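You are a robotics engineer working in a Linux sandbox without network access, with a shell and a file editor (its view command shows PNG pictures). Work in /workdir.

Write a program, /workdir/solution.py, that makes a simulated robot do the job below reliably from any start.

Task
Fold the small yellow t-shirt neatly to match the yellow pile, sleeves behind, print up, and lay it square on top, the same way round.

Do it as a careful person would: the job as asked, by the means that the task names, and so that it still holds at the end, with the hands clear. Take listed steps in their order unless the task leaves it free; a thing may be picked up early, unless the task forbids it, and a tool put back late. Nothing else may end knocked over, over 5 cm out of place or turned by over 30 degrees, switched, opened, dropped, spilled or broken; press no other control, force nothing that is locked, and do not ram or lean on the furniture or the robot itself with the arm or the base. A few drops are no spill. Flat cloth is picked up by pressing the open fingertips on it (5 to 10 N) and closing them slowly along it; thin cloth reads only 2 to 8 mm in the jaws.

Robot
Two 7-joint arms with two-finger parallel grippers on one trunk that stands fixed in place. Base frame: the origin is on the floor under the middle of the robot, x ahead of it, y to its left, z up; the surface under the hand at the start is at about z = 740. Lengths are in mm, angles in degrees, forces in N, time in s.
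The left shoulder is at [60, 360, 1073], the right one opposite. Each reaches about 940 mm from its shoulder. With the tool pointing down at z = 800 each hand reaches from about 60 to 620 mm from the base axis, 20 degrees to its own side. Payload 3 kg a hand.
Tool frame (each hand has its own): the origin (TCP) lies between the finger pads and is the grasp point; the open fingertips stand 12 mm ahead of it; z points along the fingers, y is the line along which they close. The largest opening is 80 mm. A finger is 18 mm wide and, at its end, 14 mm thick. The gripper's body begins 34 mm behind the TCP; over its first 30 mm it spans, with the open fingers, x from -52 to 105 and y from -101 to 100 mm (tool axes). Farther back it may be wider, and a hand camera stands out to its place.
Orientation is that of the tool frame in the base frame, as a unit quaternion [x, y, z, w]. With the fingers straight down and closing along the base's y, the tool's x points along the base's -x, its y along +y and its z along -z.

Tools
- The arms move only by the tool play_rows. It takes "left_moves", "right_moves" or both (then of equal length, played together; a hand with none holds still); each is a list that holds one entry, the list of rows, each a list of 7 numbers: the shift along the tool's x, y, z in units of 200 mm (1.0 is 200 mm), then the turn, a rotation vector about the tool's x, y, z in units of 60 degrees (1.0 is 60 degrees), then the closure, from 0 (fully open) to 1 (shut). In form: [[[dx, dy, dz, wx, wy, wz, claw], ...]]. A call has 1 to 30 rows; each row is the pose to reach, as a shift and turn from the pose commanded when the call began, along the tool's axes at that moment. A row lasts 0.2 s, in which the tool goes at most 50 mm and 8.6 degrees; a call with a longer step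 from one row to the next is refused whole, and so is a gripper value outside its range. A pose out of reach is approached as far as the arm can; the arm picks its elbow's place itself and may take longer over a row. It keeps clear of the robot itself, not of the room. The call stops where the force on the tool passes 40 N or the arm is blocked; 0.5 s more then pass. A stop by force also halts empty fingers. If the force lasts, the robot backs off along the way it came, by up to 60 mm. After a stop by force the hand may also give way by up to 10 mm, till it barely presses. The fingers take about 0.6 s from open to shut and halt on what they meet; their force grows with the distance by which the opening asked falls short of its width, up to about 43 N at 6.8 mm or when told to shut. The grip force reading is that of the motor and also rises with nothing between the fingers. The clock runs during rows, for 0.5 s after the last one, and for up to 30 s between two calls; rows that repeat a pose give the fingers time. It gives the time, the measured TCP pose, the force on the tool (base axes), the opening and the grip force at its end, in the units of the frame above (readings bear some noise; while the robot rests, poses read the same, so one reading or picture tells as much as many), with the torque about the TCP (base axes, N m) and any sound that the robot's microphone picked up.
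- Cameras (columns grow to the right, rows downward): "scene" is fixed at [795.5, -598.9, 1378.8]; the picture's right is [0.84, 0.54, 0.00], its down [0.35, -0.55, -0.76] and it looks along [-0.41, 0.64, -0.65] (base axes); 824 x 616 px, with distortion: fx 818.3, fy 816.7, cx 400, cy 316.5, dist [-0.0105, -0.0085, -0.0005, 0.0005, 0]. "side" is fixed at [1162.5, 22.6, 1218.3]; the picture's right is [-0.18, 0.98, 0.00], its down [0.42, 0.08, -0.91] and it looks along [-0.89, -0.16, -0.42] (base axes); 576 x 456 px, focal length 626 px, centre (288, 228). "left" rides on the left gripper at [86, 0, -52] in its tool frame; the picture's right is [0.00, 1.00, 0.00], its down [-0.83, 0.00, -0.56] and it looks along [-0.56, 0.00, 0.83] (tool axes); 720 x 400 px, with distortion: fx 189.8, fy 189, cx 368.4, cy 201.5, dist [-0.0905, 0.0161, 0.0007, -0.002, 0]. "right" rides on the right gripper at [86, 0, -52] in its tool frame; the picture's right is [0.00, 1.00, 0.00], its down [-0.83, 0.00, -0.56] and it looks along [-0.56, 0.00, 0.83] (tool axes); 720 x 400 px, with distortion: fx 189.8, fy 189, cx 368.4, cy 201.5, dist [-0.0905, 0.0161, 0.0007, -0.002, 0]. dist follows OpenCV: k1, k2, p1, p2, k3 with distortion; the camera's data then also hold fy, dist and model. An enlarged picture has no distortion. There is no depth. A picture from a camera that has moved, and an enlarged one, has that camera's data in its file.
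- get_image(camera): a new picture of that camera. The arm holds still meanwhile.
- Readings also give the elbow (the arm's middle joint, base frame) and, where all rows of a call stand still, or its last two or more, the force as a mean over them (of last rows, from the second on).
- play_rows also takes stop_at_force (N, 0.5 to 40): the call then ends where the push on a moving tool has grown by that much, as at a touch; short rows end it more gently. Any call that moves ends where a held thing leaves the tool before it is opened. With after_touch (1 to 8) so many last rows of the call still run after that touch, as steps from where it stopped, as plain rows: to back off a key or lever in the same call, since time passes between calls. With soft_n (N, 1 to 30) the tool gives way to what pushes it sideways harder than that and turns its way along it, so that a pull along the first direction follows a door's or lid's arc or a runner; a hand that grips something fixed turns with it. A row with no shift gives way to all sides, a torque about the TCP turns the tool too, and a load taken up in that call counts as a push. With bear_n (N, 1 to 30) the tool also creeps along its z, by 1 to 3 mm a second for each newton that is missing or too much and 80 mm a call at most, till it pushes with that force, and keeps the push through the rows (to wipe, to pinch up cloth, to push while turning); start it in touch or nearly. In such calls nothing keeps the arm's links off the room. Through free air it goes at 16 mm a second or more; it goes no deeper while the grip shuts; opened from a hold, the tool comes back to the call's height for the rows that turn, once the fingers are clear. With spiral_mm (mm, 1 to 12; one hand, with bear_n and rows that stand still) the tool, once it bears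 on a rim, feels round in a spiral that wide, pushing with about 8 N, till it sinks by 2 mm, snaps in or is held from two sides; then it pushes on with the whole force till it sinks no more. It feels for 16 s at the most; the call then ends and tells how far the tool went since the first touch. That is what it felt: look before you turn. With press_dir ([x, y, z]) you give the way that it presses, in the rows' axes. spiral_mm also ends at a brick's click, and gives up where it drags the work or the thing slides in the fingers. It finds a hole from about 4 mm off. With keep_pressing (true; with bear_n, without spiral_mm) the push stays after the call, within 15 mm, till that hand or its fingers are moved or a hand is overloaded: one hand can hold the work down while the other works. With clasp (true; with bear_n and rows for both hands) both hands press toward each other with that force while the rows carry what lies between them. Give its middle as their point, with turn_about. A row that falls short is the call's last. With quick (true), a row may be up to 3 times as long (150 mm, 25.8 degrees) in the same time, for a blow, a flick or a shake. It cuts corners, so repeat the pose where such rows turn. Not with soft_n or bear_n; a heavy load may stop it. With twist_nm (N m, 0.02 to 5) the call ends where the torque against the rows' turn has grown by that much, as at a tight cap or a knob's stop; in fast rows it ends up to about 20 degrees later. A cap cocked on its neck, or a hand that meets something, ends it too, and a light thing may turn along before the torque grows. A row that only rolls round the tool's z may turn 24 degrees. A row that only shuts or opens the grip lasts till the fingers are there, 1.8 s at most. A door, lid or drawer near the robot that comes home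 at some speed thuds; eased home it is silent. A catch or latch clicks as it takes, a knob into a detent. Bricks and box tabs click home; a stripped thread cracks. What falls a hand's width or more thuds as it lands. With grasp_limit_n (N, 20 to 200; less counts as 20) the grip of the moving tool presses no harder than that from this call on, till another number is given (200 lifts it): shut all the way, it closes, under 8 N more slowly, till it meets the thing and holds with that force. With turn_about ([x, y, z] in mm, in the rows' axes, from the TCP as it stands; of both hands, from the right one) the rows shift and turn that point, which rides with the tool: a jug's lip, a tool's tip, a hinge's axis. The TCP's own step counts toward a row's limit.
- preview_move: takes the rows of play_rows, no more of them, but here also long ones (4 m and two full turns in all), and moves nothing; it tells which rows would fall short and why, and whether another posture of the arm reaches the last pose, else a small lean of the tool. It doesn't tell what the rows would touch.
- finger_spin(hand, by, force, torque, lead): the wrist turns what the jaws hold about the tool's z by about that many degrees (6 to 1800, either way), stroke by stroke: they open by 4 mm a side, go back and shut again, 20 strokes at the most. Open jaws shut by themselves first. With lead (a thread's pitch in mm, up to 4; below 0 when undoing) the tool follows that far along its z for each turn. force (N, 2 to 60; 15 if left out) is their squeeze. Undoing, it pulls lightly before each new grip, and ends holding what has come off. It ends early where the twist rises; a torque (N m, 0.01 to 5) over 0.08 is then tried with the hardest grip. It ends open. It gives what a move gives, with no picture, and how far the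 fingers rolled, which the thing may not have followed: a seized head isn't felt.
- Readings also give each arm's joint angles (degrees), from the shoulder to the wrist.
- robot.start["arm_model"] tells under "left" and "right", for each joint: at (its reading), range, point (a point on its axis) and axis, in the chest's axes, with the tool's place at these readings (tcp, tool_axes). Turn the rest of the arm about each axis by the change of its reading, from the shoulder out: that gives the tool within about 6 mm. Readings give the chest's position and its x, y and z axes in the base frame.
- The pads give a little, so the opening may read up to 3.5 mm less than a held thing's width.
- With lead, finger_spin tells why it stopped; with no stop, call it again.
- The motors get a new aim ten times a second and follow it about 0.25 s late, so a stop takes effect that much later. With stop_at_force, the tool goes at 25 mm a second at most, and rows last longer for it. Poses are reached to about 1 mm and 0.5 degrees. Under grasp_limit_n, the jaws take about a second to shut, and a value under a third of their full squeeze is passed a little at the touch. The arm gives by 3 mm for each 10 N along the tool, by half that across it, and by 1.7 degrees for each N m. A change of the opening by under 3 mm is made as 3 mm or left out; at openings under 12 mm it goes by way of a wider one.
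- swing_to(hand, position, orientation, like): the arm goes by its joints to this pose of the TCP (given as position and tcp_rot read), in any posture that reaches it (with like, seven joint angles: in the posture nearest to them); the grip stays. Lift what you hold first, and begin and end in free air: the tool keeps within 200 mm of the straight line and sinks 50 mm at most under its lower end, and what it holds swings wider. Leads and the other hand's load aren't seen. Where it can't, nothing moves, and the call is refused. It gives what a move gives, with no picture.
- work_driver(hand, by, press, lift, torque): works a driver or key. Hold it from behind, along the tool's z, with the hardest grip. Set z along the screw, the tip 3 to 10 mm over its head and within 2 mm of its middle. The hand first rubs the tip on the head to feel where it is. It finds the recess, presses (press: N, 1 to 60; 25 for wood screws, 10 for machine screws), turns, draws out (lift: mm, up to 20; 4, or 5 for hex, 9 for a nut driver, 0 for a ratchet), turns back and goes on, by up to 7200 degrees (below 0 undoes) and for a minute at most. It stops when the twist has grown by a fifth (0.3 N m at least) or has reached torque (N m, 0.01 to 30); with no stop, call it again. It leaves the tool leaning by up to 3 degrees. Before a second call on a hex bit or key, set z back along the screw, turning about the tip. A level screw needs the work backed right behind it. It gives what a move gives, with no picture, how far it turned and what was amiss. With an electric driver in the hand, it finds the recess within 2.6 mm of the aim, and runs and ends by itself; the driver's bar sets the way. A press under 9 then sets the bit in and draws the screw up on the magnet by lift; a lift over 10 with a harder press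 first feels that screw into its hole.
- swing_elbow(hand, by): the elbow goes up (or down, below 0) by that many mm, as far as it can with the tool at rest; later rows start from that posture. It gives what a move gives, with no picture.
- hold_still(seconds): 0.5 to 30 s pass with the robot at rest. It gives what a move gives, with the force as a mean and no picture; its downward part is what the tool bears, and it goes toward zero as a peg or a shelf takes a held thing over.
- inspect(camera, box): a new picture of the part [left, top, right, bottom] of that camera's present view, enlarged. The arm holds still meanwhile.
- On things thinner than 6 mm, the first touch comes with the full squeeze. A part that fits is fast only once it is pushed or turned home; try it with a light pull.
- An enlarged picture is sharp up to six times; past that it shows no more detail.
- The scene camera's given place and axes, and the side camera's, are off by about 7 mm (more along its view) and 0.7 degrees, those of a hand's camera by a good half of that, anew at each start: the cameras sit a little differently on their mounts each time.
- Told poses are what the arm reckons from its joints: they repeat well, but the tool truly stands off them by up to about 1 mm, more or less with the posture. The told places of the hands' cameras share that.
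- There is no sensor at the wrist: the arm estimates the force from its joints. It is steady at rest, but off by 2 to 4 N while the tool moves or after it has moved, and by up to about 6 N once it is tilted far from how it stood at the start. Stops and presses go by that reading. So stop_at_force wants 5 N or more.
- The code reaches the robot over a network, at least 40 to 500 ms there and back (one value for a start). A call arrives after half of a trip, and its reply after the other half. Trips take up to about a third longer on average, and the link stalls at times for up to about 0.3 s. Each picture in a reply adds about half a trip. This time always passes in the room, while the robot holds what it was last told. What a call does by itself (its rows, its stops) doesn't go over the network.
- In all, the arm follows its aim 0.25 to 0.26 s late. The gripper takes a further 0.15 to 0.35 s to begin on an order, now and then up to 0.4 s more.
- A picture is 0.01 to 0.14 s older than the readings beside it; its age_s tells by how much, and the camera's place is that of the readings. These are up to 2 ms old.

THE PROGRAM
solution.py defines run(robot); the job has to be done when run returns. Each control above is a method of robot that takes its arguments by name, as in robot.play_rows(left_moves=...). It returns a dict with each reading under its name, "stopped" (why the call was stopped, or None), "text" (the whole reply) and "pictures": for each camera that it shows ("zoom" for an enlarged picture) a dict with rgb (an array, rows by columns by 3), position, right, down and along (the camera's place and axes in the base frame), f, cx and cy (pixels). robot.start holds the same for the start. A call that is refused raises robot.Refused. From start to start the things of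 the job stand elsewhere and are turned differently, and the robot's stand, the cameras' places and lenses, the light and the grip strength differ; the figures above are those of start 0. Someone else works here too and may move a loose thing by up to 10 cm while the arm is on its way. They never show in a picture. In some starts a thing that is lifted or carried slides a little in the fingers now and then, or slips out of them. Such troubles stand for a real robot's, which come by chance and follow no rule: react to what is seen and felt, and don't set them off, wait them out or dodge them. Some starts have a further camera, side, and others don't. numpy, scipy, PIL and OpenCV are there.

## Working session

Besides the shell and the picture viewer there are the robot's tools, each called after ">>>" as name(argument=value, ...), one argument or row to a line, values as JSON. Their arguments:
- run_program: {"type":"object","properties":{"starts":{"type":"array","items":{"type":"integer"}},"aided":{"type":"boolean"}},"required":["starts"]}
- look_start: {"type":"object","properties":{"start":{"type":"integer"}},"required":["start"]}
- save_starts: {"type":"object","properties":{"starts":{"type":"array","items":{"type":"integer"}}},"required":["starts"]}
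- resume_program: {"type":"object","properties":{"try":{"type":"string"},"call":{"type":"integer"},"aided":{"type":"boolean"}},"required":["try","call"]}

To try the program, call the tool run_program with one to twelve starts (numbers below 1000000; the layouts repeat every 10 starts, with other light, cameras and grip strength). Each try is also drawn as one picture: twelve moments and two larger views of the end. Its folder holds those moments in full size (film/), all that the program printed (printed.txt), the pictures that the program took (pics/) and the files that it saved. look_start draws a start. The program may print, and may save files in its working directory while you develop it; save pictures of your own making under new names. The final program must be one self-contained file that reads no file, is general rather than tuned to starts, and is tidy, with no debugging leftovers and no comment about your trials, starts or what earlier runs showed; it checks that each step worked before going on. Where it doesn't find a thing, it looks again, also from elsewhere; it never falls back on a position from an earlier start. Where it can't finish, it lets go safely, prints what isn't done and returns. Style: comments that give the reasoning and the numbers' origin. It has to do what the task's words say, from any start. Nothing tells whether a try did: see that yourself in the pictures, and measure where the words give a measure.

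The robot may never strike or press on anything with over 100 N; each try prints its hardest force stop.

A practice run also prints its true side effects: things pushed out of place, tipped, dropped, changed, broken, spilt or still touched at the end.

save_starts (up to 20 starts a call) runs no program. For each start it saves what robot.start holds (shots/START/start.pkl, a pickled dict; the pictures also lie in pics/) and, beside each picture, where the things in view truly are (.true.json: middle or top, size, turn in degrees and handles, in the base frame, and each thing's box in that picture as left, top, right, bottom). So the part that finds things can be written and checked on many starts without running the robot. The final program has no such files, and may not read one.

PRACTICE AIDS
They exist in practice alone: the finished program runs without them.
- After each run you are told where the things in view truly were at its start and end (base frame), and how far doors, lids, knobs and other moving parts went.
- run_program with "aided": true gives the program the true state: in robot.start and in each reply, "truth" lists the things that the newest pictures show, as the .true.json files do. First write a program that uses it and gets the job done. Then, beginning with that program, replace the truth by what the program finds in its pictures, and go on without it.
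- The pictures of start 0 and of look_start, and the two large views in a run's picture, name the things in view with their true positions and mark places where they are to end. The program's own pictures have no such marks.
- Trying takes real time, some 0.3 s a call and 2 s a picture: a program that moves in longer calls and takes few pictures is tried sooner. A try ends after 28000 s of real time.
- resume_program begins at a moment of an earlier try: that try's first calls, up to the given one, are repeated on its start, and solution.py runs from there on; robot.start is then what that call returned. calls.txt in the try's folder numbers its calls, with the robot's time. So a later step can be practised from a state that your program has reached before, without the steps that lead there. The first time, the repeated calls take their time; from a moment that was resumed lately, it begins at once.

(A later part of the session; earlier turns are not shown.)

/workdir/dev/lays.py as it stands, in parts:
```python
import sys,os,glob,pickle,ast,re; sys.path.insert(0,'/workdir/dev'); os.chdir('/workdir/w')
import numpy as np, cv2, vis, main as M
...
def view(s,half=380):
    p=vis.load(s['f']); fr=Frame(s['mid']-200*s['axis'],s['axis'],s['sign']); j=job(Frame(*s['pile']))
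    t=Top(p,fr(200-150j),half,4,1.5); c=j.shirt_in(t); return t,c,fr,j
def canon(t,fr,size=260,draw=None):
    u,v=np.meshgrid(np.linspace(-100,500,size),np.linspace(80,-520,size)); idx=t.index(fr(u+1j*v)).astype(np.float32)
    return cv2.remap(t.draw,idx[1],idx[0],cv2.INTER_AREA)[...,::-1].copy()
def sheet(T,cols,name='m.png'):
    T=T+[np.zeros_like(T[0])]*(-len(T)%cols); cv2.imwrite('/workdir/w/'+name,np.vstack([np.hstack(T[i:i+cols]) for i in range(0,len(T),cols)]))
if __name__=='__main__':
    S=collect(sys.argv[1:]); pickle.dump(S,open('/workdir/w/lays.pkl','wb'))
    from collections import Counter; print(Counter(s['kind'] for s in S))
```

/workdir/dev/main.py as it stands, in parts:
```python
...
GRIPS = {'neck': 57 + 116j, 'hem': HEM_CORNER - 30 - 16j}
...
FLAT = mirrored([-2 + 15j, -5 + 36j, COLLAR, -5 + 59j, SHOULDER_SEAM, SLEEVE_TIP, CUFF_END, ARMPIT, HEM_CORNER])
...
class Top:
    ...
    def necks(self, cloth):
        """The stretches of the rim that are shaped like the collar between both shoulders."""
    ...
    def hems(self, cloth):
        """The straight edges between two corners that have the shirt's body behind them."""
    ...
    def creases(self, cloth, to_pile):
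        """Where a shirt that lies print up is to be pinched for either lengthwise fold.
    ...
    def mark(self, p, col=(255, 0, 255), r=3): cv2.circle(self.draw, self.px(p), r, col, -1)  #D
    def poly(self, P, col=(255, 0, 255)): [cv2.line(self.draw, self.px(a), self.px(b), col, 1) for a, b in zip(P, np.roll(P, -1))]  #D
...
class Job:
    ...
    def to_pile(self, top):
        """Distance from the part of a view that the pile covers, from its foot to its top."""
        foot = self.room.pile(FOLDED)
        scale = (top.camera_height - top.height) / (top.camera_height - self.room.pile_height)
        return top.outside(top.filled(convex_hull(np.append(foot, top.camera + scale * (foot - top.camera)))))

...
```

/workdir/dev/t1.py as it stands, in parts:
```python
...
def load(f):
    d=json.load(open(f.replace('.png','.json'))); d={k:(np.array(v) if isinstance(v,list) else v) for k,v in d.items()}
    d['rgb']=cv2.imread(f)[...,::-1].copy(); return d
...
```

View /workdir/w/m.png

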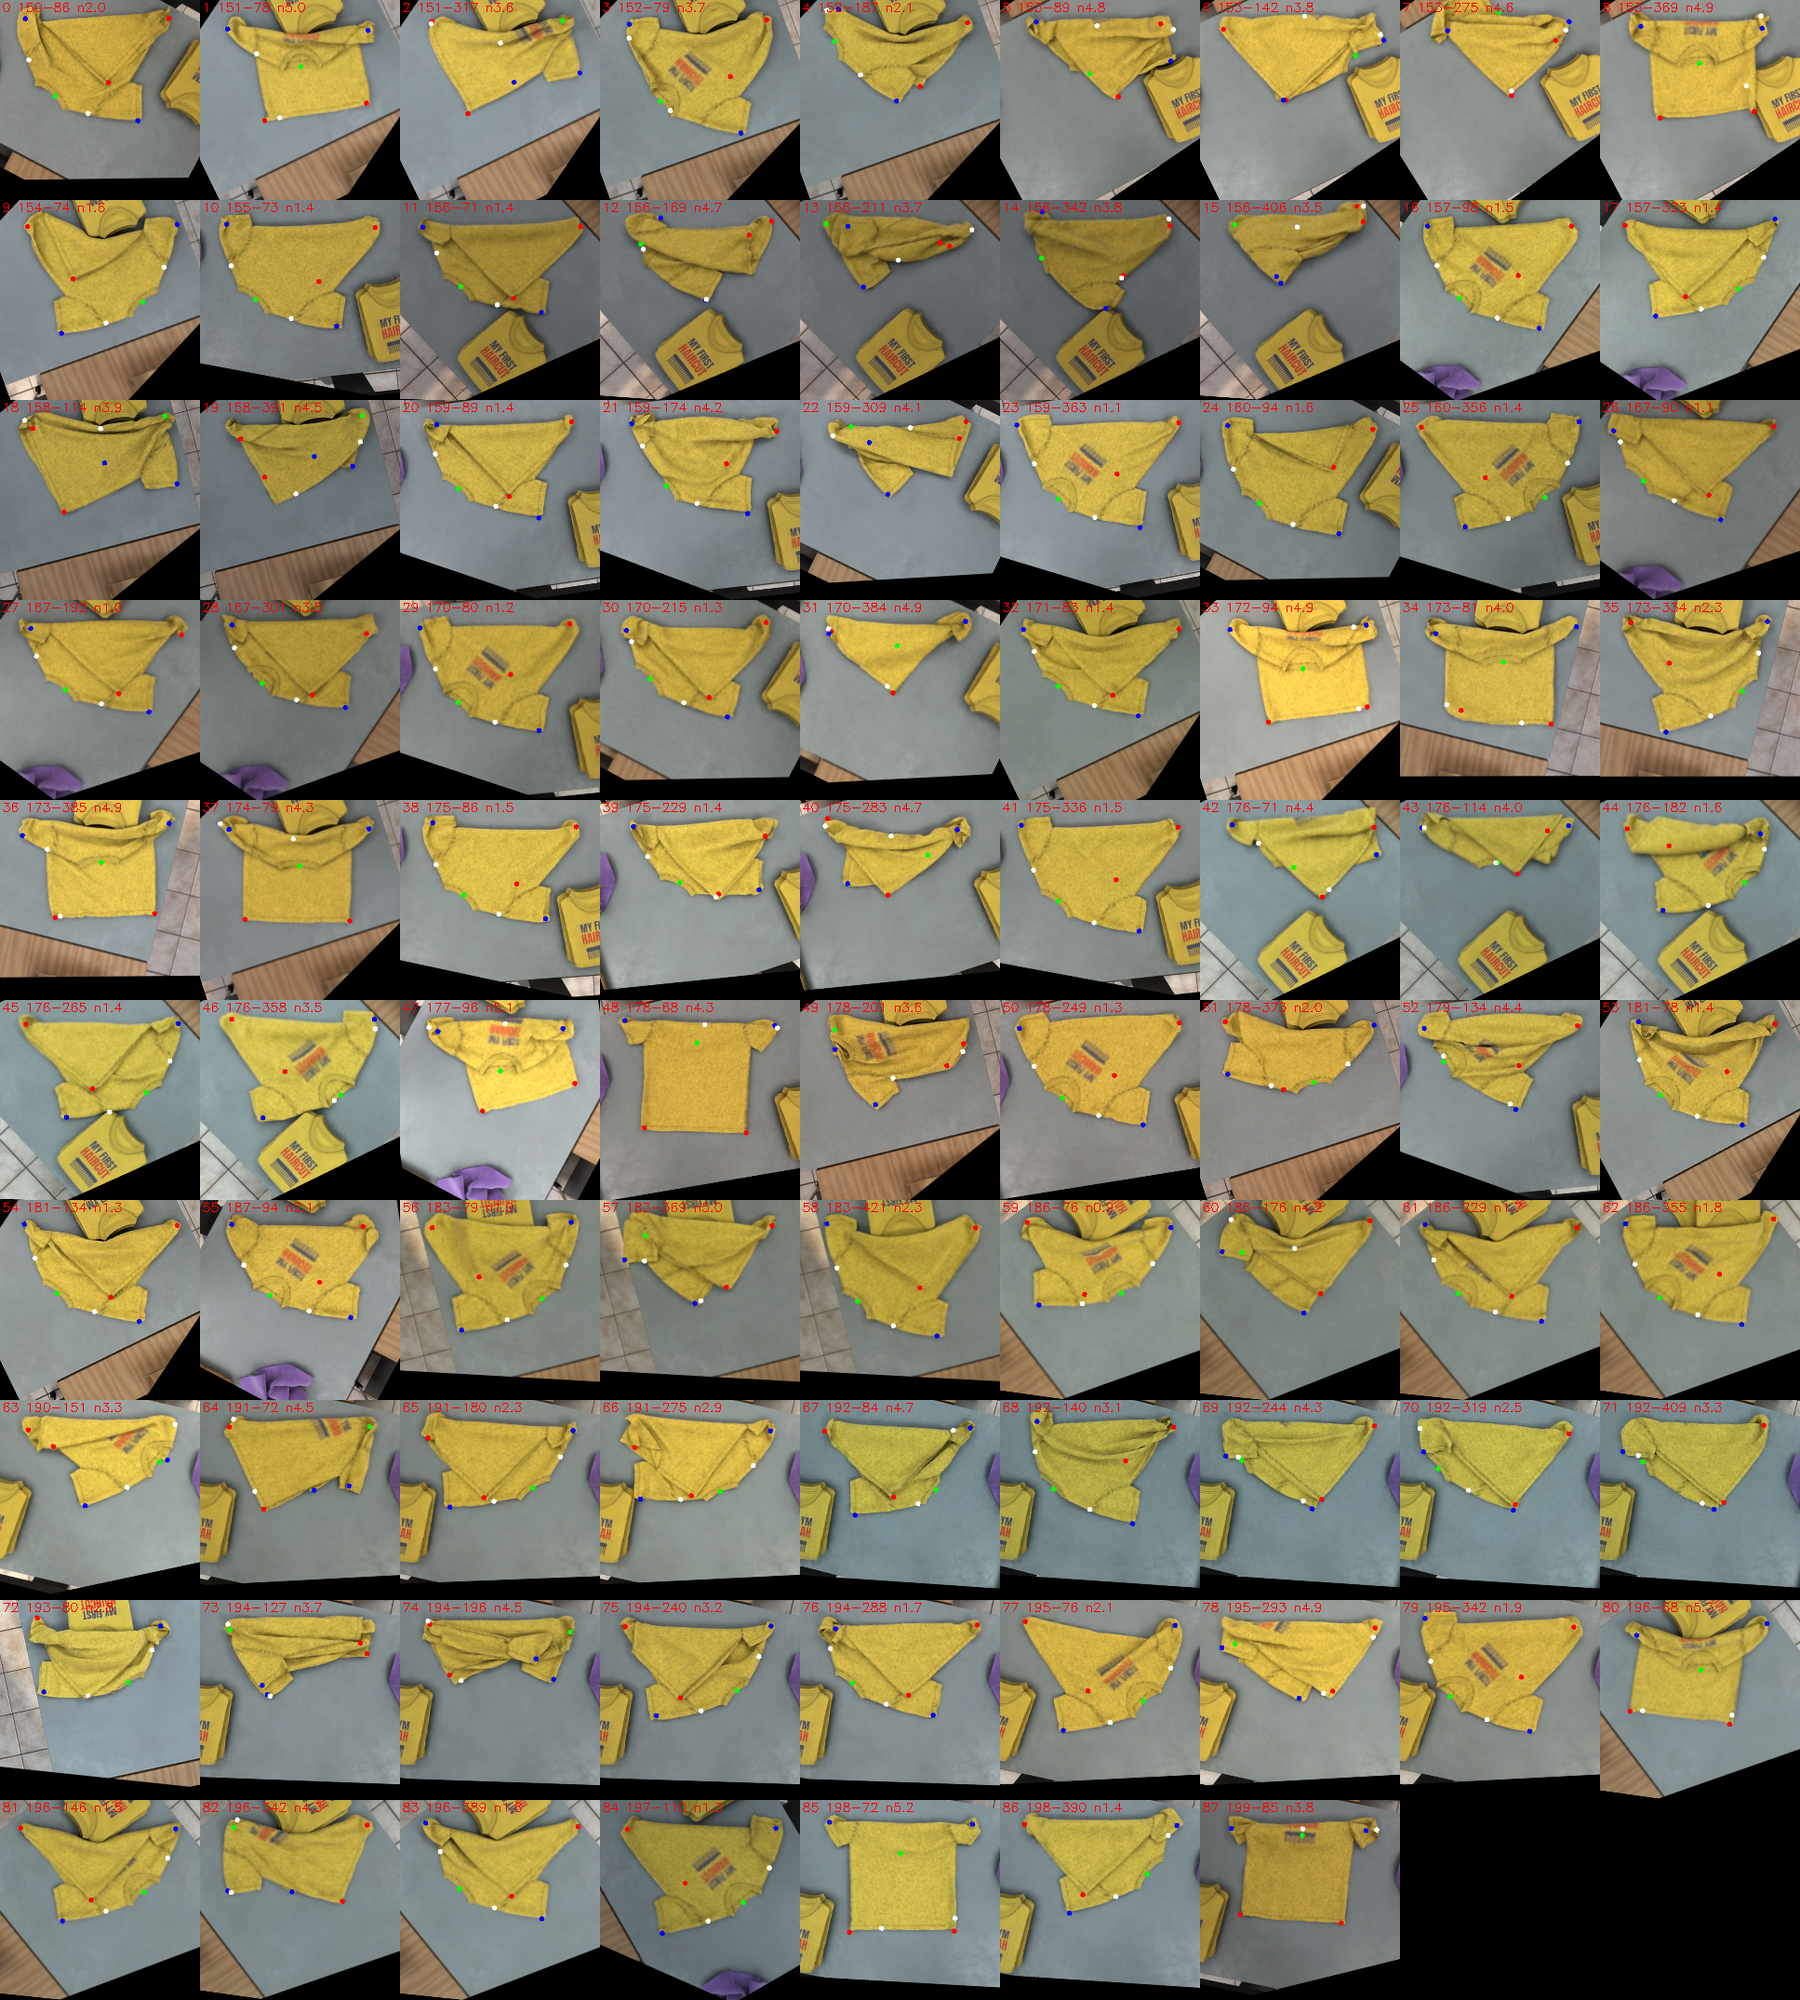

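```bash
cd /workdir; cat > /tmp/a.py <<'EOF'
import sys; sys.path.insert(0,'/workdir/dev')
from lays import *
S=[s for s in pickle.load(open('lays.pkl','rb')) if s['kind'] in('neck','hem') and int(s['name'][:3])>=183 and s['name'][:3]!='187']; T=[]
S.sort(key=lambda s:s['kind'])
for k,s in enumerate(S):
    try: t,c,fr,j=view(s,420)
    except Mishap: continue
    for z,col in zip(s['truth'],[(255,0,0)]*2+[(0,0,255)]*2+[(0,255,0)]): t.mark(z,col,5)
    way=1j if s['kind']=='hem' else -1j
    t.poly(fr(200+way*(FLAT-GRIPS[s['kind']].real)),(255,255,255))
    H=t.hems(c); N=sorted(t.necks(c),key=lambda n:n.flaw)[:1]
    d=t.draw.copy(); C=sorted(x.flaw for x in t.creases(c,j.to_pile(t))); t.draw=d
    for n in H: [t.mark(z,(255,255,255),5) for z in n.places]
    im=canon(t,fr,300); cv2.putText(im,'%s %s s%d %d/%d'%(s['kind'],s['name'],s['sign'],s['start'],s['end']),(2,12),0,.5,(0,0,255),1)
    cv2.putText(im,'h%s n%.1f c%s'%([round(h.flaw) for h in H],N[0].flaw if N else 9,np.round(C[:2],1)),(2,292),0,.5,(255,255,255),1); T.append(im)
print(len(T)); sheet(T,6)
EOF
python3 /tmp/a.py
```

```text
26
```

View /workdir/w/m.png

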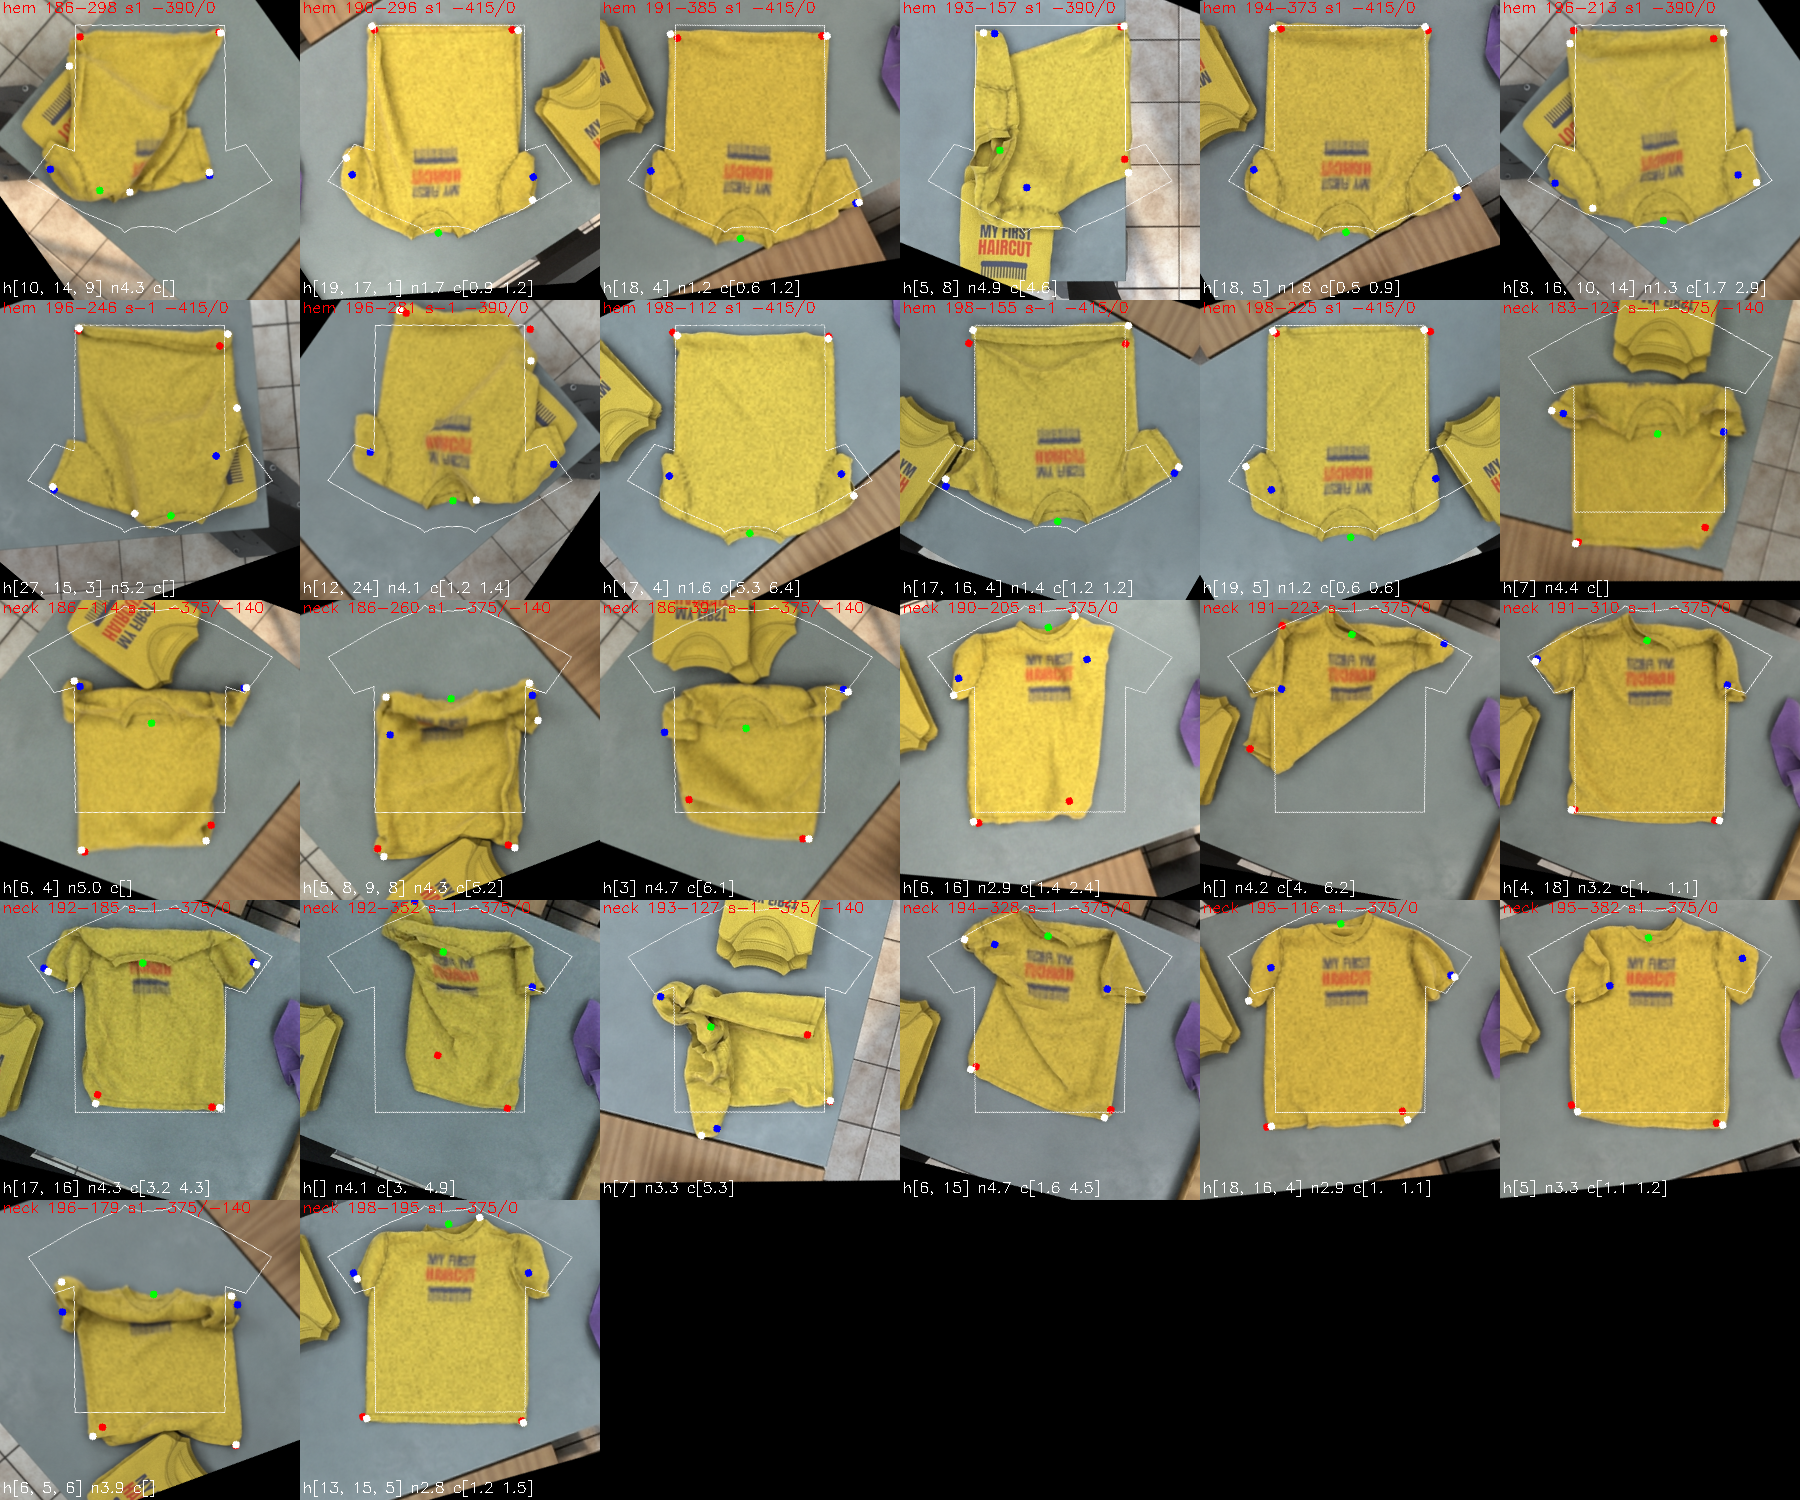

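```bash
cd /workdir; cat dev/costs.py dev/costs2.py; time python3 dev/costs2.py 3 6
```

```text
import sys,os,glob; sys.path.insert(0,'/workdir/dev'); os.chdir('/workdir/w')
import numpy as np, cv2, vis, main as M
from main import *
def room(L):
    D=f'/workdir/runs/017_start{170+L}/pics/'; P=[vis.load(f) for f in sorted(glob.glob(D+'00[1-9]_*t.png')+glob.glob(D+'01[0-2]_*t.png'))[:4]]
    l=[x for x in open(D+'../log.txt') if x.startswith('pile')][0].split(); pile=Frame(complex(l[1]),cis(float(l[2])))
    return Room([Top(p,650+150j,850,0,5) for p in P],pile,42)
def canvas(R):
    m=R.map; d=m.draw.copy(); d[R.to_things<0]=(255,0,0); d[abs(R.to_edge)<4]=(0,255,0)
    for h,c in zip(HANDS,[(255,255,255),(0,0,0)]):
        for r in (830,900): d[abs(abs(m.places-SHOULDER[h])-r)<2.5]=c
    m.draw=d; return d.copy()
if __name__=='__main__':
  out=[]
  for L in map(int,sys.argv[1:]):
    R=room(L); base=canvas(R); m=R.map
    def show(t): im=cv2.resize(m.draw[100:275,80:260,::-1],None,fx=2.2,fy=2.2); cv2.putText(im,t,(3,16),0,.6,(0,0,255),2); out.append(im); m.draw=base.copy()
    for hand in HANDS:
      for sign in (1,-1):
        d=R.plan_drape(hand,sign); F=d.frame
        m.poly(F(mirrored([-13+82j,402+82j])-165j),(0,255,255)); m.mark(F(-165j),(0,255,255))
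        mid=-2j*crease_at(WAIST)
        print(L,hand,sign,'%.1f'%d.cost,[round(float(R.way_cost(F,hand,[s])),1) for s in d.stops],'cloth %.1f waist %.1f'%(R.cloth_cost(F,mid+mirrored([-10+90j,400+85j]),4),R.waist_cost([F(WAIST+mid)+s*62j*F.axis for s in (-1,1)])))
        for s,c in zip(d.stops[0:3:2]+d.stops[-1:],[(255,0,0),(0,0,255),(255,0,255)]): [m.mark(z,c,2) for z in F(s.places)]
        show('%d %s %d %.1f'%(L,hand,sign,d.cost))
  cv2.imwrite('m.png',np.vstack([np.hstack(out[i:i+4]) for i in range(0,len(out),4)]))
import sys; sys.path.insert(0,'/workdir/dev')
from costs import *
out=[]
for L in map(int,sys.argv[1:]):
    R=room(L); base=canvas(R); m=R.map
    def show(t): im=cv2.resize(m.draw[100:275,80:260,::-1],None,fx=2.2,fy=2.2); cv2.putText(im,t,(3,16),0,.6,(0,0,255),2); out.append(im); m.draw=base.copy()
    for end,hand,turn,up in [('hem','left',False,True),('hem','right',False,True),('neck','left',False,True),('neck','right',False,True)]:
        d=R.plan_flat(end,hand,turn,up); F=d.frame; way=1j if end=='hem' else -1j
        sh=Frame(F(200-way*GRIPS[end].real),F.way(way))
        m.poly(sh(FLAT),(0,255,255))
        print(L,end,hand,"%.1f"%d.cost,[round(float(R.way_cost(F,d.hand,[s])),1) for s in d.stops],"cloth %.1f"%R.cloth_cost(sh,FLAT,.4),"next %.1f"%(R.going_on_by_crease(sh) if end=="hem" else R.going_on_by_hem(sh,up)))
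        for s,c in zip([d.stops[0],d.stops[-1]],[(255,0,0),(255,0,255)]): [m.mark(z,c,2) for z in F(s.places)]
        show('%d %s %s %.1f'%(L,end,hand,d.cost))
cv2.imwrite('m.png',np.vstack([np.hstack(out[i:i+4]) for i in range(0,len(out),4)]))
3 hem left 15.1 [1.6, 1.6, 2.1, 2.3] cloth 6.7 next 3.7
3 hem right 18.9 [0.2, 0.2, 704.9, 8.7] cloth 3.1 next 6.9
3 neck left 6.3 [0.2, 0.2, 0.1, 1.3] cloth 5.6 next 1.0
3 neck right 10.0 [0.1, 0.1, 0.2, 0.6] cloth 13.6 next 4.9
6 hem left 8.4 [0.5, 0.6, 0.9, 0.9] cloth 5.5 next 1.5
6 hem right 23.3 [5.6, 2.6, 326.1, 12.4] cloth 4.2 next 0.2
6 neck left 5.6 [0.2, 0.2, 0.1, 0.9] cloth 5.1 next 0.5
6 neck right 19.7 [0.1, 0.1, 0.2, 0.4] cloth 0.8 next 15.5
real	0m21.229s
user	0m20.827s
sys	0m0.539s
```

View /workdir/w/m.png

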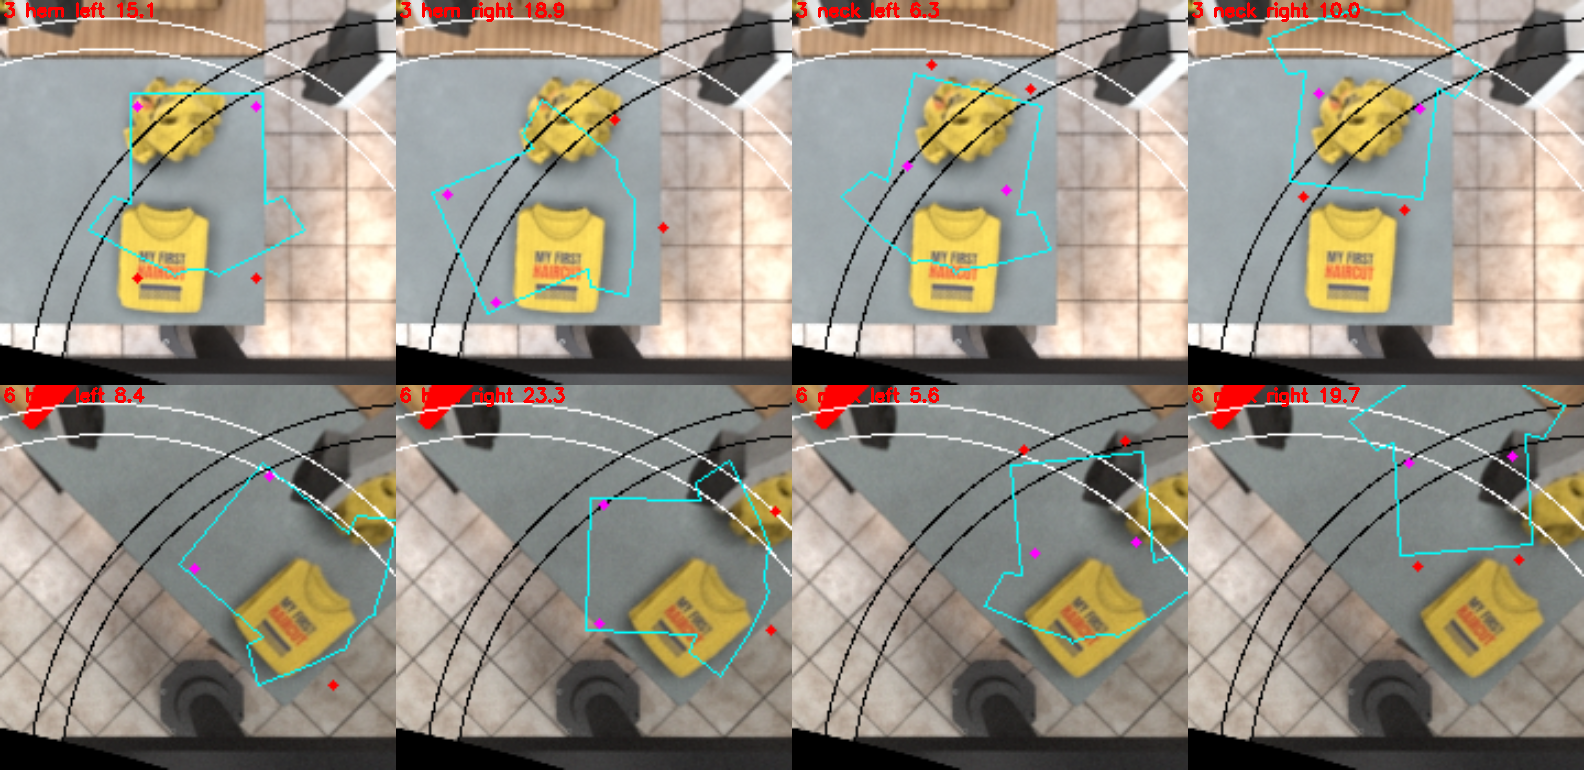

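```bash
cd /workdir; for s in 190 191 196 197 199 193; do echo "=== $s"; grep -n -B7 -A1 '^MISHAP' runs/018_start$s/log.txt | grep -v truth | cut -c1-260 | head -44; done
```

```text
=== 190
105-   MISS right 5.05 [359.2+19.j   33.8 +0.j   83.9 +0.j    0.6 +1.2j   0.  +0.j ]
106-lay neck 0.86 left (372+196j) 70.0 1 start v -375.0 end 0.0
107-  t=229.1 (30 rows) L [460. 288. 796.] y-112 w3.4 F[0, -3, 2] j3 19 e6 R [382.  70. 796.] y68 w6.3 F[2, 4, 0] j3 -17 e46
108-  t=233.0 (10 rows) L [384. 316. 817.] y-112 w43.5 F[1, 0, 0] j3 57 e21 R [304.  97. 852.] y68 w44.3 F[1, 0, 0] j3 -15 e27
109-   MISS left 73.11 [ 383.5+315.3j  150.   +0.j  -111.9  +0.j     0.   +0.j    44.   +0.j ]
110-   MISS right 37.8 [304.1+97.3j 150.  +0.j   68.  +0.j    0.  +0.j   44.  +0.j ]
111-   TEXT ['left hand out of reach, approached as far as the arm can: row 9 (row 9: joint 4 at its end (1 is at the shoulder); short by 34.0 mm and 3.0 degrees)', "left joints allow a turn about the tool's z of: [60.0, -250.0]", "right joints allow a turn ab
112:MISHAP the left arm fell short
113-  t=237.1 (11 rows) R [ 538.  -98. 1185.] y29 w80.0 F[0, 1, -1] j3 -29 e19 L [384. 316. 890.] y-112 w43.5 F[0, 0, 1] j3 54 e-112
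--
179-  t=385.7 swing right [545.9, 53.2, 889.3] [34.5, 27.9, 3.3, 108.7, 20.9, 43.3, -97.9] None
180-  t=387.3 (1 rows) R [546.  53. 890.] y120 w49.6 F[0, 0, 0] j3 3 e-18 L [ 319.  730. 1070.] y55 w80.0 F[0, 2, -1] j3 -36 e69
181-  t=390.3 swing left [481.2, 165.0, 890.4] [35.3, 2.6, -8.4, 150.7, 33.7, 16.0, -64.8] None
182-  t=392.9 (9 rows) R [547.  52. 821.] y120 w49.6 F[1, 0, -2] j3 5 e-24 L [482. 167. 822.] y-60 w50.0 F[1, 0, 0] j3 25 e27
183-   MISS right 64.4 [545.8+52.9j  17.  +0.j  120.  +0.j   -8. +13.9j  50.  +0.j ]
184-   MISS left 64.53 [481.+165.2j  17.  +0.j  -60.  +0.j    8. -13.9j  50.  +0.j ]
185-   TEXT ["left joints allow a turn about the tool's z of: [220.0, 0.0]", "right joints allow a turn about the tool's z of: [80.0, -150.0]", 'stops so far: 1', 'stopped in row 5 (left hand): the arm was blocked (arm near the other arm); the commanded pose i
186:MISHAP stopped in row 5 (left hand): the arm was blocked (arm near the other arm); the commanded pose is now the measured one
187-  t=398.3 (18 rows) R [ 546. -371. 1188.] y-1 w77.7 F[1, 1, 0] j3 -17 e-3 L [ 537.   97. 1187.] y-29 w77.9 F[0, 0, -3] j3 23 e14
=== 191
140-CREASE -1 shift (-0+0j) flaws [2.5 4.4 1.3 0.  0.  1.3 6.7] band 102.0 level False
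141-CREASE 1 shift (-8.69-3.68j) flaws [1.1 0.4 0.8 0.5 0.3 0.3 0.2] band 95.0 level True
142-CREASE -1 shift (-14.39+7.84j) flaws [0.9 0.3 0.5 0.8 0.6 0.1 0.3] band 95.0 level True
143-  page right 1 1.1088091 3.59 3.32
144-  t=318.8 (30 rows) L [363. 232. 768.] y-20 w49.7 F[0, 0, 1] j3 -38 e-35 R [667. 117. 772.] y-20 w46.4 F[0, 1, 0] j3 31 e-51
145-  t=320.5 (3 rows) L [363. 233. 756.] y-20 w46.7 F[1, 0, 6] j3 -40 e-55 R [667. 116. 755.] y-20 w46.4 F[1, 0, 2] j3 31 e-49
146-   TEXT ["left joints allow a turn about the tool's z of: [280.0, -180.0]", "right joints allow a turn about the tool's z of: [60.0, -280.0]", 'stops so far: 1, the hardest at 40 N', 'stopped in row 3 (left hand): the force on the tool passed its limit at 
147:MISHAP stopped in row 3 (left hand): the force on the tool passed its limit at 40 N (the readings are from after the stop); the commanded pose is now the measured one
148-  t=324.9 (12 rows) R [ 538.  -99. 1184.] y29 w79.9 F[1, 1, 1] j3 53 e-44 L [ 547.  372. 1185.] y1 w79.9 F[2, 0, 2] j3 18 e-3
=== 196
47-  t=89.4 (2 rows) L [789.  57. 756.] y76 w3.9 F[0, -2, 4] j3 -13 e-8 R [ 795. -217.  755.] y91 w4.5 F[0, -1, 5] j3 28 e-75
48-  t=90.3 (1 rows) L [788.  57. 768.] y76 w3.6 F[0, 0, 1] j3 -13 e-9 R [ 795. -217.  768.] y91 w4.5 F[0, 0, 0] j3 28 e-76
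49-lay hem 7.98 right (696+70j) -40.0 1 start v -415.0 end 0.0
50-  t=95.3 (30 rows) L [ 334. -160. 1180.] y125 w3.6 F[-1, -1, 0] j3 -6 e-42 R [ 533. -331. 1186.] y140 w4.5 F[0, 0, 0] j3 33 e59
51-   MISS left 347.04 [474.4+14.4j 175.  +0.j  124.8 +0.j   -1.7 -2.j    0.  +0.j ]
52-   MISS right 354.03 [679.7-157.9j 175.   +0.j  139.8  +0.j   -4.3  -5.1j   0.   +0.j ]
53-   TEXT ['left hand out of reach, approached as far as the arm can: row 18 (row 18: the arm would meet the other arm; short by 9.0 mm and 1.0 degrees)', "left joints allow a turn about the tool's z of: [310.0, -10.0]", "right joints allow a turn about the t
54:MISHAP the left arm fell short
55-trail right 0.34 (678-380j) -98.0
--
145-   room 2.56 59 60
146-  t=263.4 (30 rows) L [ 696. -246. 1175.] y-178 w4.5 F[-3, 1, -1] j3 31 e33 R [ 435. -255. 1177.] y-156 w3.9 F[2, 0, 0] j3 -18 e-62
147-  t=272.5 (29 rows) L [723. 144. 889.] y-184 w44.1 F[0, -1, 1] j3 70 e172 R [457. 165. 891.] y-162 w43.8 F[0, 0, 0] j3 -3 e6
148-  t=277.2 swing left [317.6, 729.1, 1069.4] [-56.5, -16.6, 1.3, 137.0, 0.5, 59.5, -0.4] None
149-  t=280.4 swing right [601.2, -30.4, 1191.0] [29.3, 25.0, 2.8, 64.3, -0.9, 102.8, 0.3] None
150-  t=281.7 (1 rows) L [ 318.  729. 1069.] y55 w44.1 F[0, -1, 0] j3 1 e-2 R [ 600.  -30. 1191.] y31 w79.8 F[1, 0, 0] j3 3 e-2
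152:MISHAP the pile has been moved
153-  t=286.3 (19 rows) R [ 545. -371. 1187.] y-1 w79.8 F[1, 1, 0] j3 -12 e-2 L [ 538.   97. 1187.] y-29 w80.1 F[0, 0, 0] j3 45 e34
=== 197
21-  t=47.7 (12 rows) R [ 319. -728. 1070.] y-55 w69.6 F[1, 0, 0] j3 0 e0 L [ 403.  -43. 1300.] y-15 w3.1 F[1, -1, -1] j3 5 e-1
22-   room 23.01 34 35
23-  t=55.0 (30 rows) L [643.  99. 882.] y-72 w3.1 F[1, -1, 1] j3 -12 e-27 R [ 380.  -36. 1137.] y39 w78.8 F[0, 0, 1] j3 48 e56
24-  t=56.9 (4 rows) L [756. 135. 830.] y-72 w3.1 F[0, -2, 0] j3 -7 e-18 R [ 438.   69. 1145.] y49 w78.8 F[0, 0, 0] j3 56 e-68
26-TAIL 1 450.14
27-  t=59.1 swing right [376.4, 63.5, 1025.7] [25.5, 9.5, 30.9, 112.4, -9.6, 75.3, -16.7] stopped (left hand): the arm was blocked; the commanded pose is now the measured one
28:MISHAP stopped (left hand): the arm was blocked; the commanded pose is now the measured one
29-trail left 0.35 (420+256j) 122.0
--
64-  t=129.3 (1 rows) L [581. 112. 768.] y10 w4.9 F[0, -1, 0] j3 29 e99 R [359.  69. 769.] y10 w3.5 F[0, 0, -1] j3 7 e-31
65-lay neck 1.43 left (360+124j) 68.0 1 start v -375.0 end 0.0
66-  t=136.3 (30 rows) L [454. 212. 797.] y67 w4.5 F[0, -3, 0] j3 -4 e11 R [366.  -3. 796.] y67 w3.1 F[1, 0, 0] j3 8 e-21
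67-  t=138.8 (10 rows) L [385. 240. 774.] y67 w43.4 F[0, -2, 0] j3 -2 e-0 R [290.  28. 772.] y67 w44.1 F[0, -1, 0] j3 4 e-9
68-   MISS left 116.81 [375.6+242.8j 150.   +0.j   67.3  +0.j    0.   +0.j   44.   +0.j ]
69-   MISS right 118.0 [288.7+27.7j 150.  +0.j   67.3 +0.j    0.  +0.j   44.  +0.j ]
70-   TEXT ['left hand out of reach, approached as far as the arm can: row 6 (row 6: joint 6 at its end (1 is at the shoulder); short by 9.0 mm and 0.0 degrees)', "left joints allow a turn about the tool's z of: [300.0, -40.0]", "right joints allow a turn abou
71:MISHAP the left arm fell short
72-  t=144.0 (17 rows) R [ 547. -372. 1185.] y-1 w77.3 F[0, 1, 1] j3 -24 e-4 L [ 540.   96. 1184.] y-29 w77.3 F[1, 0, -2] j3 -1 e-1
=== 199
50-  t=107.0 (1 rows) L [479. 249. 769.] y-98 w4.0 F[0, 0, 0] j3 -1 e-12 R [446. -23. 767.] y82 w3.2 F[-1, -2, 0] j3 -11 e35
51-lay hem 0.87 left (378+148j) 76.0 1 start v -415.0 end 0.0
52-  t=114.1 (30 rows) L [546. 245. 871.] y-105 w4.0 F[-1, -1, 1] j3 -12 e-14 R [481. -16. 871.] y75 w3.2 F[-2, 0, 2] j3 -23 e40
53-  t=118.0 (14 rows) L [400. 281. 771.] y-105 w44.0 F[-1, 0, 1] j3 2 e4 R [330.  21. 770.] y75 w44.4 F[-1, 0, 1] j3 -34 e104
54-   MISS left 120.89 [ 381.3+285.3j  150.   +0.j  -104.7  +0.j     0.   +0.j    44.   +0.j ]
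55-   MISS right 120.59 [316.5+25.2j 150.  +0.j   75.3 +0.j    0.  +0.j   44.  +0.j ]
56-   TEXT ['left hand out of reach, approached as far as the arm can: row 9 (row 9: joint 6 at its end (1 is at the shoulder); short by 4.0 mm and 0.0 degrees)', "left joints allow a turn about the tool's z of: [120.0, -220.0]", "right joints allow a turn abo
57:MISHAP the left arm fell short
58-  t=123.0 (18 rows) R [ 540.  -98. 1184.] y29 w80.0 F[-1, 0, -1] j3 -108 e-80 L [ 550.  372. 1185.] y1 w80.0 F[0, -2, 1] j3 2 e0
=== 193
96-lay hem 16.84 right (438+424j) -156.0 -1 start v -415.0 end 0.0
97-   room 4.5 42 43
98-  t=177.7 (30 rows) L [608. 373. 846.] y-148 w4.4 F[-1, 0, 1] j3 28 e63 R [364. 264. 849.] y24 w3.3 F[0, 0, 1] j3 10 e-22
99-  t=179.5 (12 rows) L [570. 458. 776.] y-148 w10.1 F[0, 0, 0] j3 33 e92 R [330. 352. 794.] y24 w43.3 F[1, 2, 0] j3 8 e-26
100-   MISS left 125.44 [ 548.2+505.9j  150.   +0.j  -148.2  +0.j     0.   +0.j    44.   +0.j ]
101-   MISS right 109.22 [303.4+396.9j 150.   +0.j   24.3  +0.j    0.   +0.j   44.   +0.j ]
102-   TEXT ["left joints allow a turn about the tool's z of: [80.0, -330.0]", "right joints allow a turn about the tool's z of: [0.0, -270.0]", 'the left upper arm leant on something, up to 23 N', 'stops so far: 1', 'stopped in row 7 (right hand): the arm was
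103:MISHAP stopped in row 7 (right hand): the arm was blocked; the commanded pose is now the measured one
104-trail left 0.27 (744+502j) 78.0
105-   room -2.85 2 43
106-   room -2.85 2 47
107-   room 21.62 0 47
108-   room 21.62 0 14
109-  t=183.1 (13 rows) L [ 606.  261. 1299.] y-80 w0.0 F[-2, 0, 1] j3 76 e23
110:MISHAP the cloth slipped out of the left hand
111-  t=185.7 (30 rows) R [329. 352. 854.] y-45 w43.3 F[1, 2, 0] j3 78 e325 L [ 605.  261. 1299.] y-80 w40.0 F[-1, 0, 1] j3 76 e23
112-   MISS right 1015.2 [383.3-643.5j 306.5  +0.j  -44.7  +0.j    0.4  -0.8j  43.3  +0.j ]
113-   TEXT ['right hand out of reach, approached as far as the arm can: row 2 (row 2: the arm would meet the other arm; short by 36.0 mm and 0.0 degrees)', "left joints allow a turn about the tool's z of: [0.0, -180.0]", "right joints allow a turn about the t
114-  t=186.5 (1 rows) R [329. 352. 854.] y24 w43.3 F[1, 1, 0] j3 78 e-95
115-   MISS right 36.5 [329.4+351.8j 150.   +0.j   24.   +0.j    2.7  -5.7j  43.3  +0.j ]
116-   TEXT ['right hand out of reach, approached as far as the arm can: row 1 (row 1: the arm would meet the other arm; short by 36.0 mm and 0.0 degrees)', "right joints allow a turn about the tool's z of: [10.0, -270.0]", 'stops so far: 1']
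117:MISHAP the right arm fell short
118-  t=187.3 (1 rows) R [329. 352. 853.] y24 w43.3 F[1, 1, 0] j3 78 e-95
119-   MISS right 36.6 [329.2+351.9j 150.   +0.j   24.   +0.j    2.7  -5.7j  43.3  +0.j ]
120-   TEXT ['right hand out of reach, approached as far as the arm can: row 1 (row 1: the arm would meet the other arm; short by 37.0 mm and 0.0 degrees)', "right joints allow a turn about the tool's z of: [10.0, -270.0]", 'stops so far: 1']
121-  t=188.0 (1 rows) R [329. 352. 854.] y24 w43.3 F[1, 1, 0] j3 78 e-95
122-   MISS right 36.5 [329.2+351.9j 150.   +0.j   24.   +0.j    2.7  -5.7j  43.3  +0.j ]
123-   TEXT ['right hand out of reach, approached as far as the arm can: row 1 (row 1: the arm would meet the other arm; short by 37.0 mm and 0.0 degrees)', "right joints allow a turn about the tool's z of: [10.0, -270.0]", 'stops so far: 1']
124:MISHAP the right arm fell short
125-  t=188.8 (1 rows) R [329. 352. 853.] y24 w43.3 F[1, 1, 0] j3 78 e-95
126-   MISS right 36.6 [329.2+351.9j 150.   +0.j   24.   +0.j    2.7  -5.7j  43.3  +0.j ]
127-   TEXT ['right hand out of reach, approached as far as the arm can: row 1 (row 1: the arm would meet the other arm; short by 37.0 mm and 0.0 degrees)', "right joints allow a turn about the tool's z of: [10.0, -270.0]", 'stops so far: 1']
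128-  t=189.6 (1 rows) R [329. 352. 853.] y24 w43.3 F[1, 1, 0] j3 78 e-95
129-   MISS right 36.6 [329.2+351.9j 150.   +0.j   24.   +0.j    2.7  -5.7j  43.3  +0.j ]
130-   TEXT ['right hand out of reach, approached as far as the arm can: row 1 (row 1: the arm would meet the other arm; short by 37.0 mm and 0.0 degrees)', "right joints allow a turn about the tool's z of: [10.0, -270.0]", 'stops so far: 1']
131:MISHAP the right arm fell short
132-  t=190.3 (1 rows) R [329. 352. 853.] y24 w43.3 F[1, 1, 0] j3 78 e-95
133-   MISS right 36.6 [329.2+351.9j 150.   +0.j   24.   +0.j    2.7  -5.7j  43.3  +0.j ]
134-   TEXT ['right hand out of reach, approached as far as the arm can: row 1 (row 1: the arm would meet the other arm; short by 37.0 mm and 0.0 degrees)', "right joints allow a turn about the tool's z of: [10.0, -270.0]", 'stops so far: 1']
135-  t=191.1 (1 rows) R [329. 352. 853.] y24 w43.3 F[1, 1, 0] j3 78 e-95
136-   MISS right 36.6 [329.2+351.9j 150.   +0.j   24.   +0.j    2.7  -5.7j  43.3  +0.j ]
137-   TEXT ['right hand out of reach, approached as far as the arm can: row 1 (row 1: the arm would meet the other arm; short by 37.0 mm and 0.0 degrees)', "right joints allow a turn about the tool's z of: [10.0, -270.0]", 'stops so far: 1']
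138:MISHAP the right arm fell short
139-  t=191.9 (1 rows) R [329. 352. 853.] y24 w43.3 F[1, 1, 0] j3 78 e-95
```

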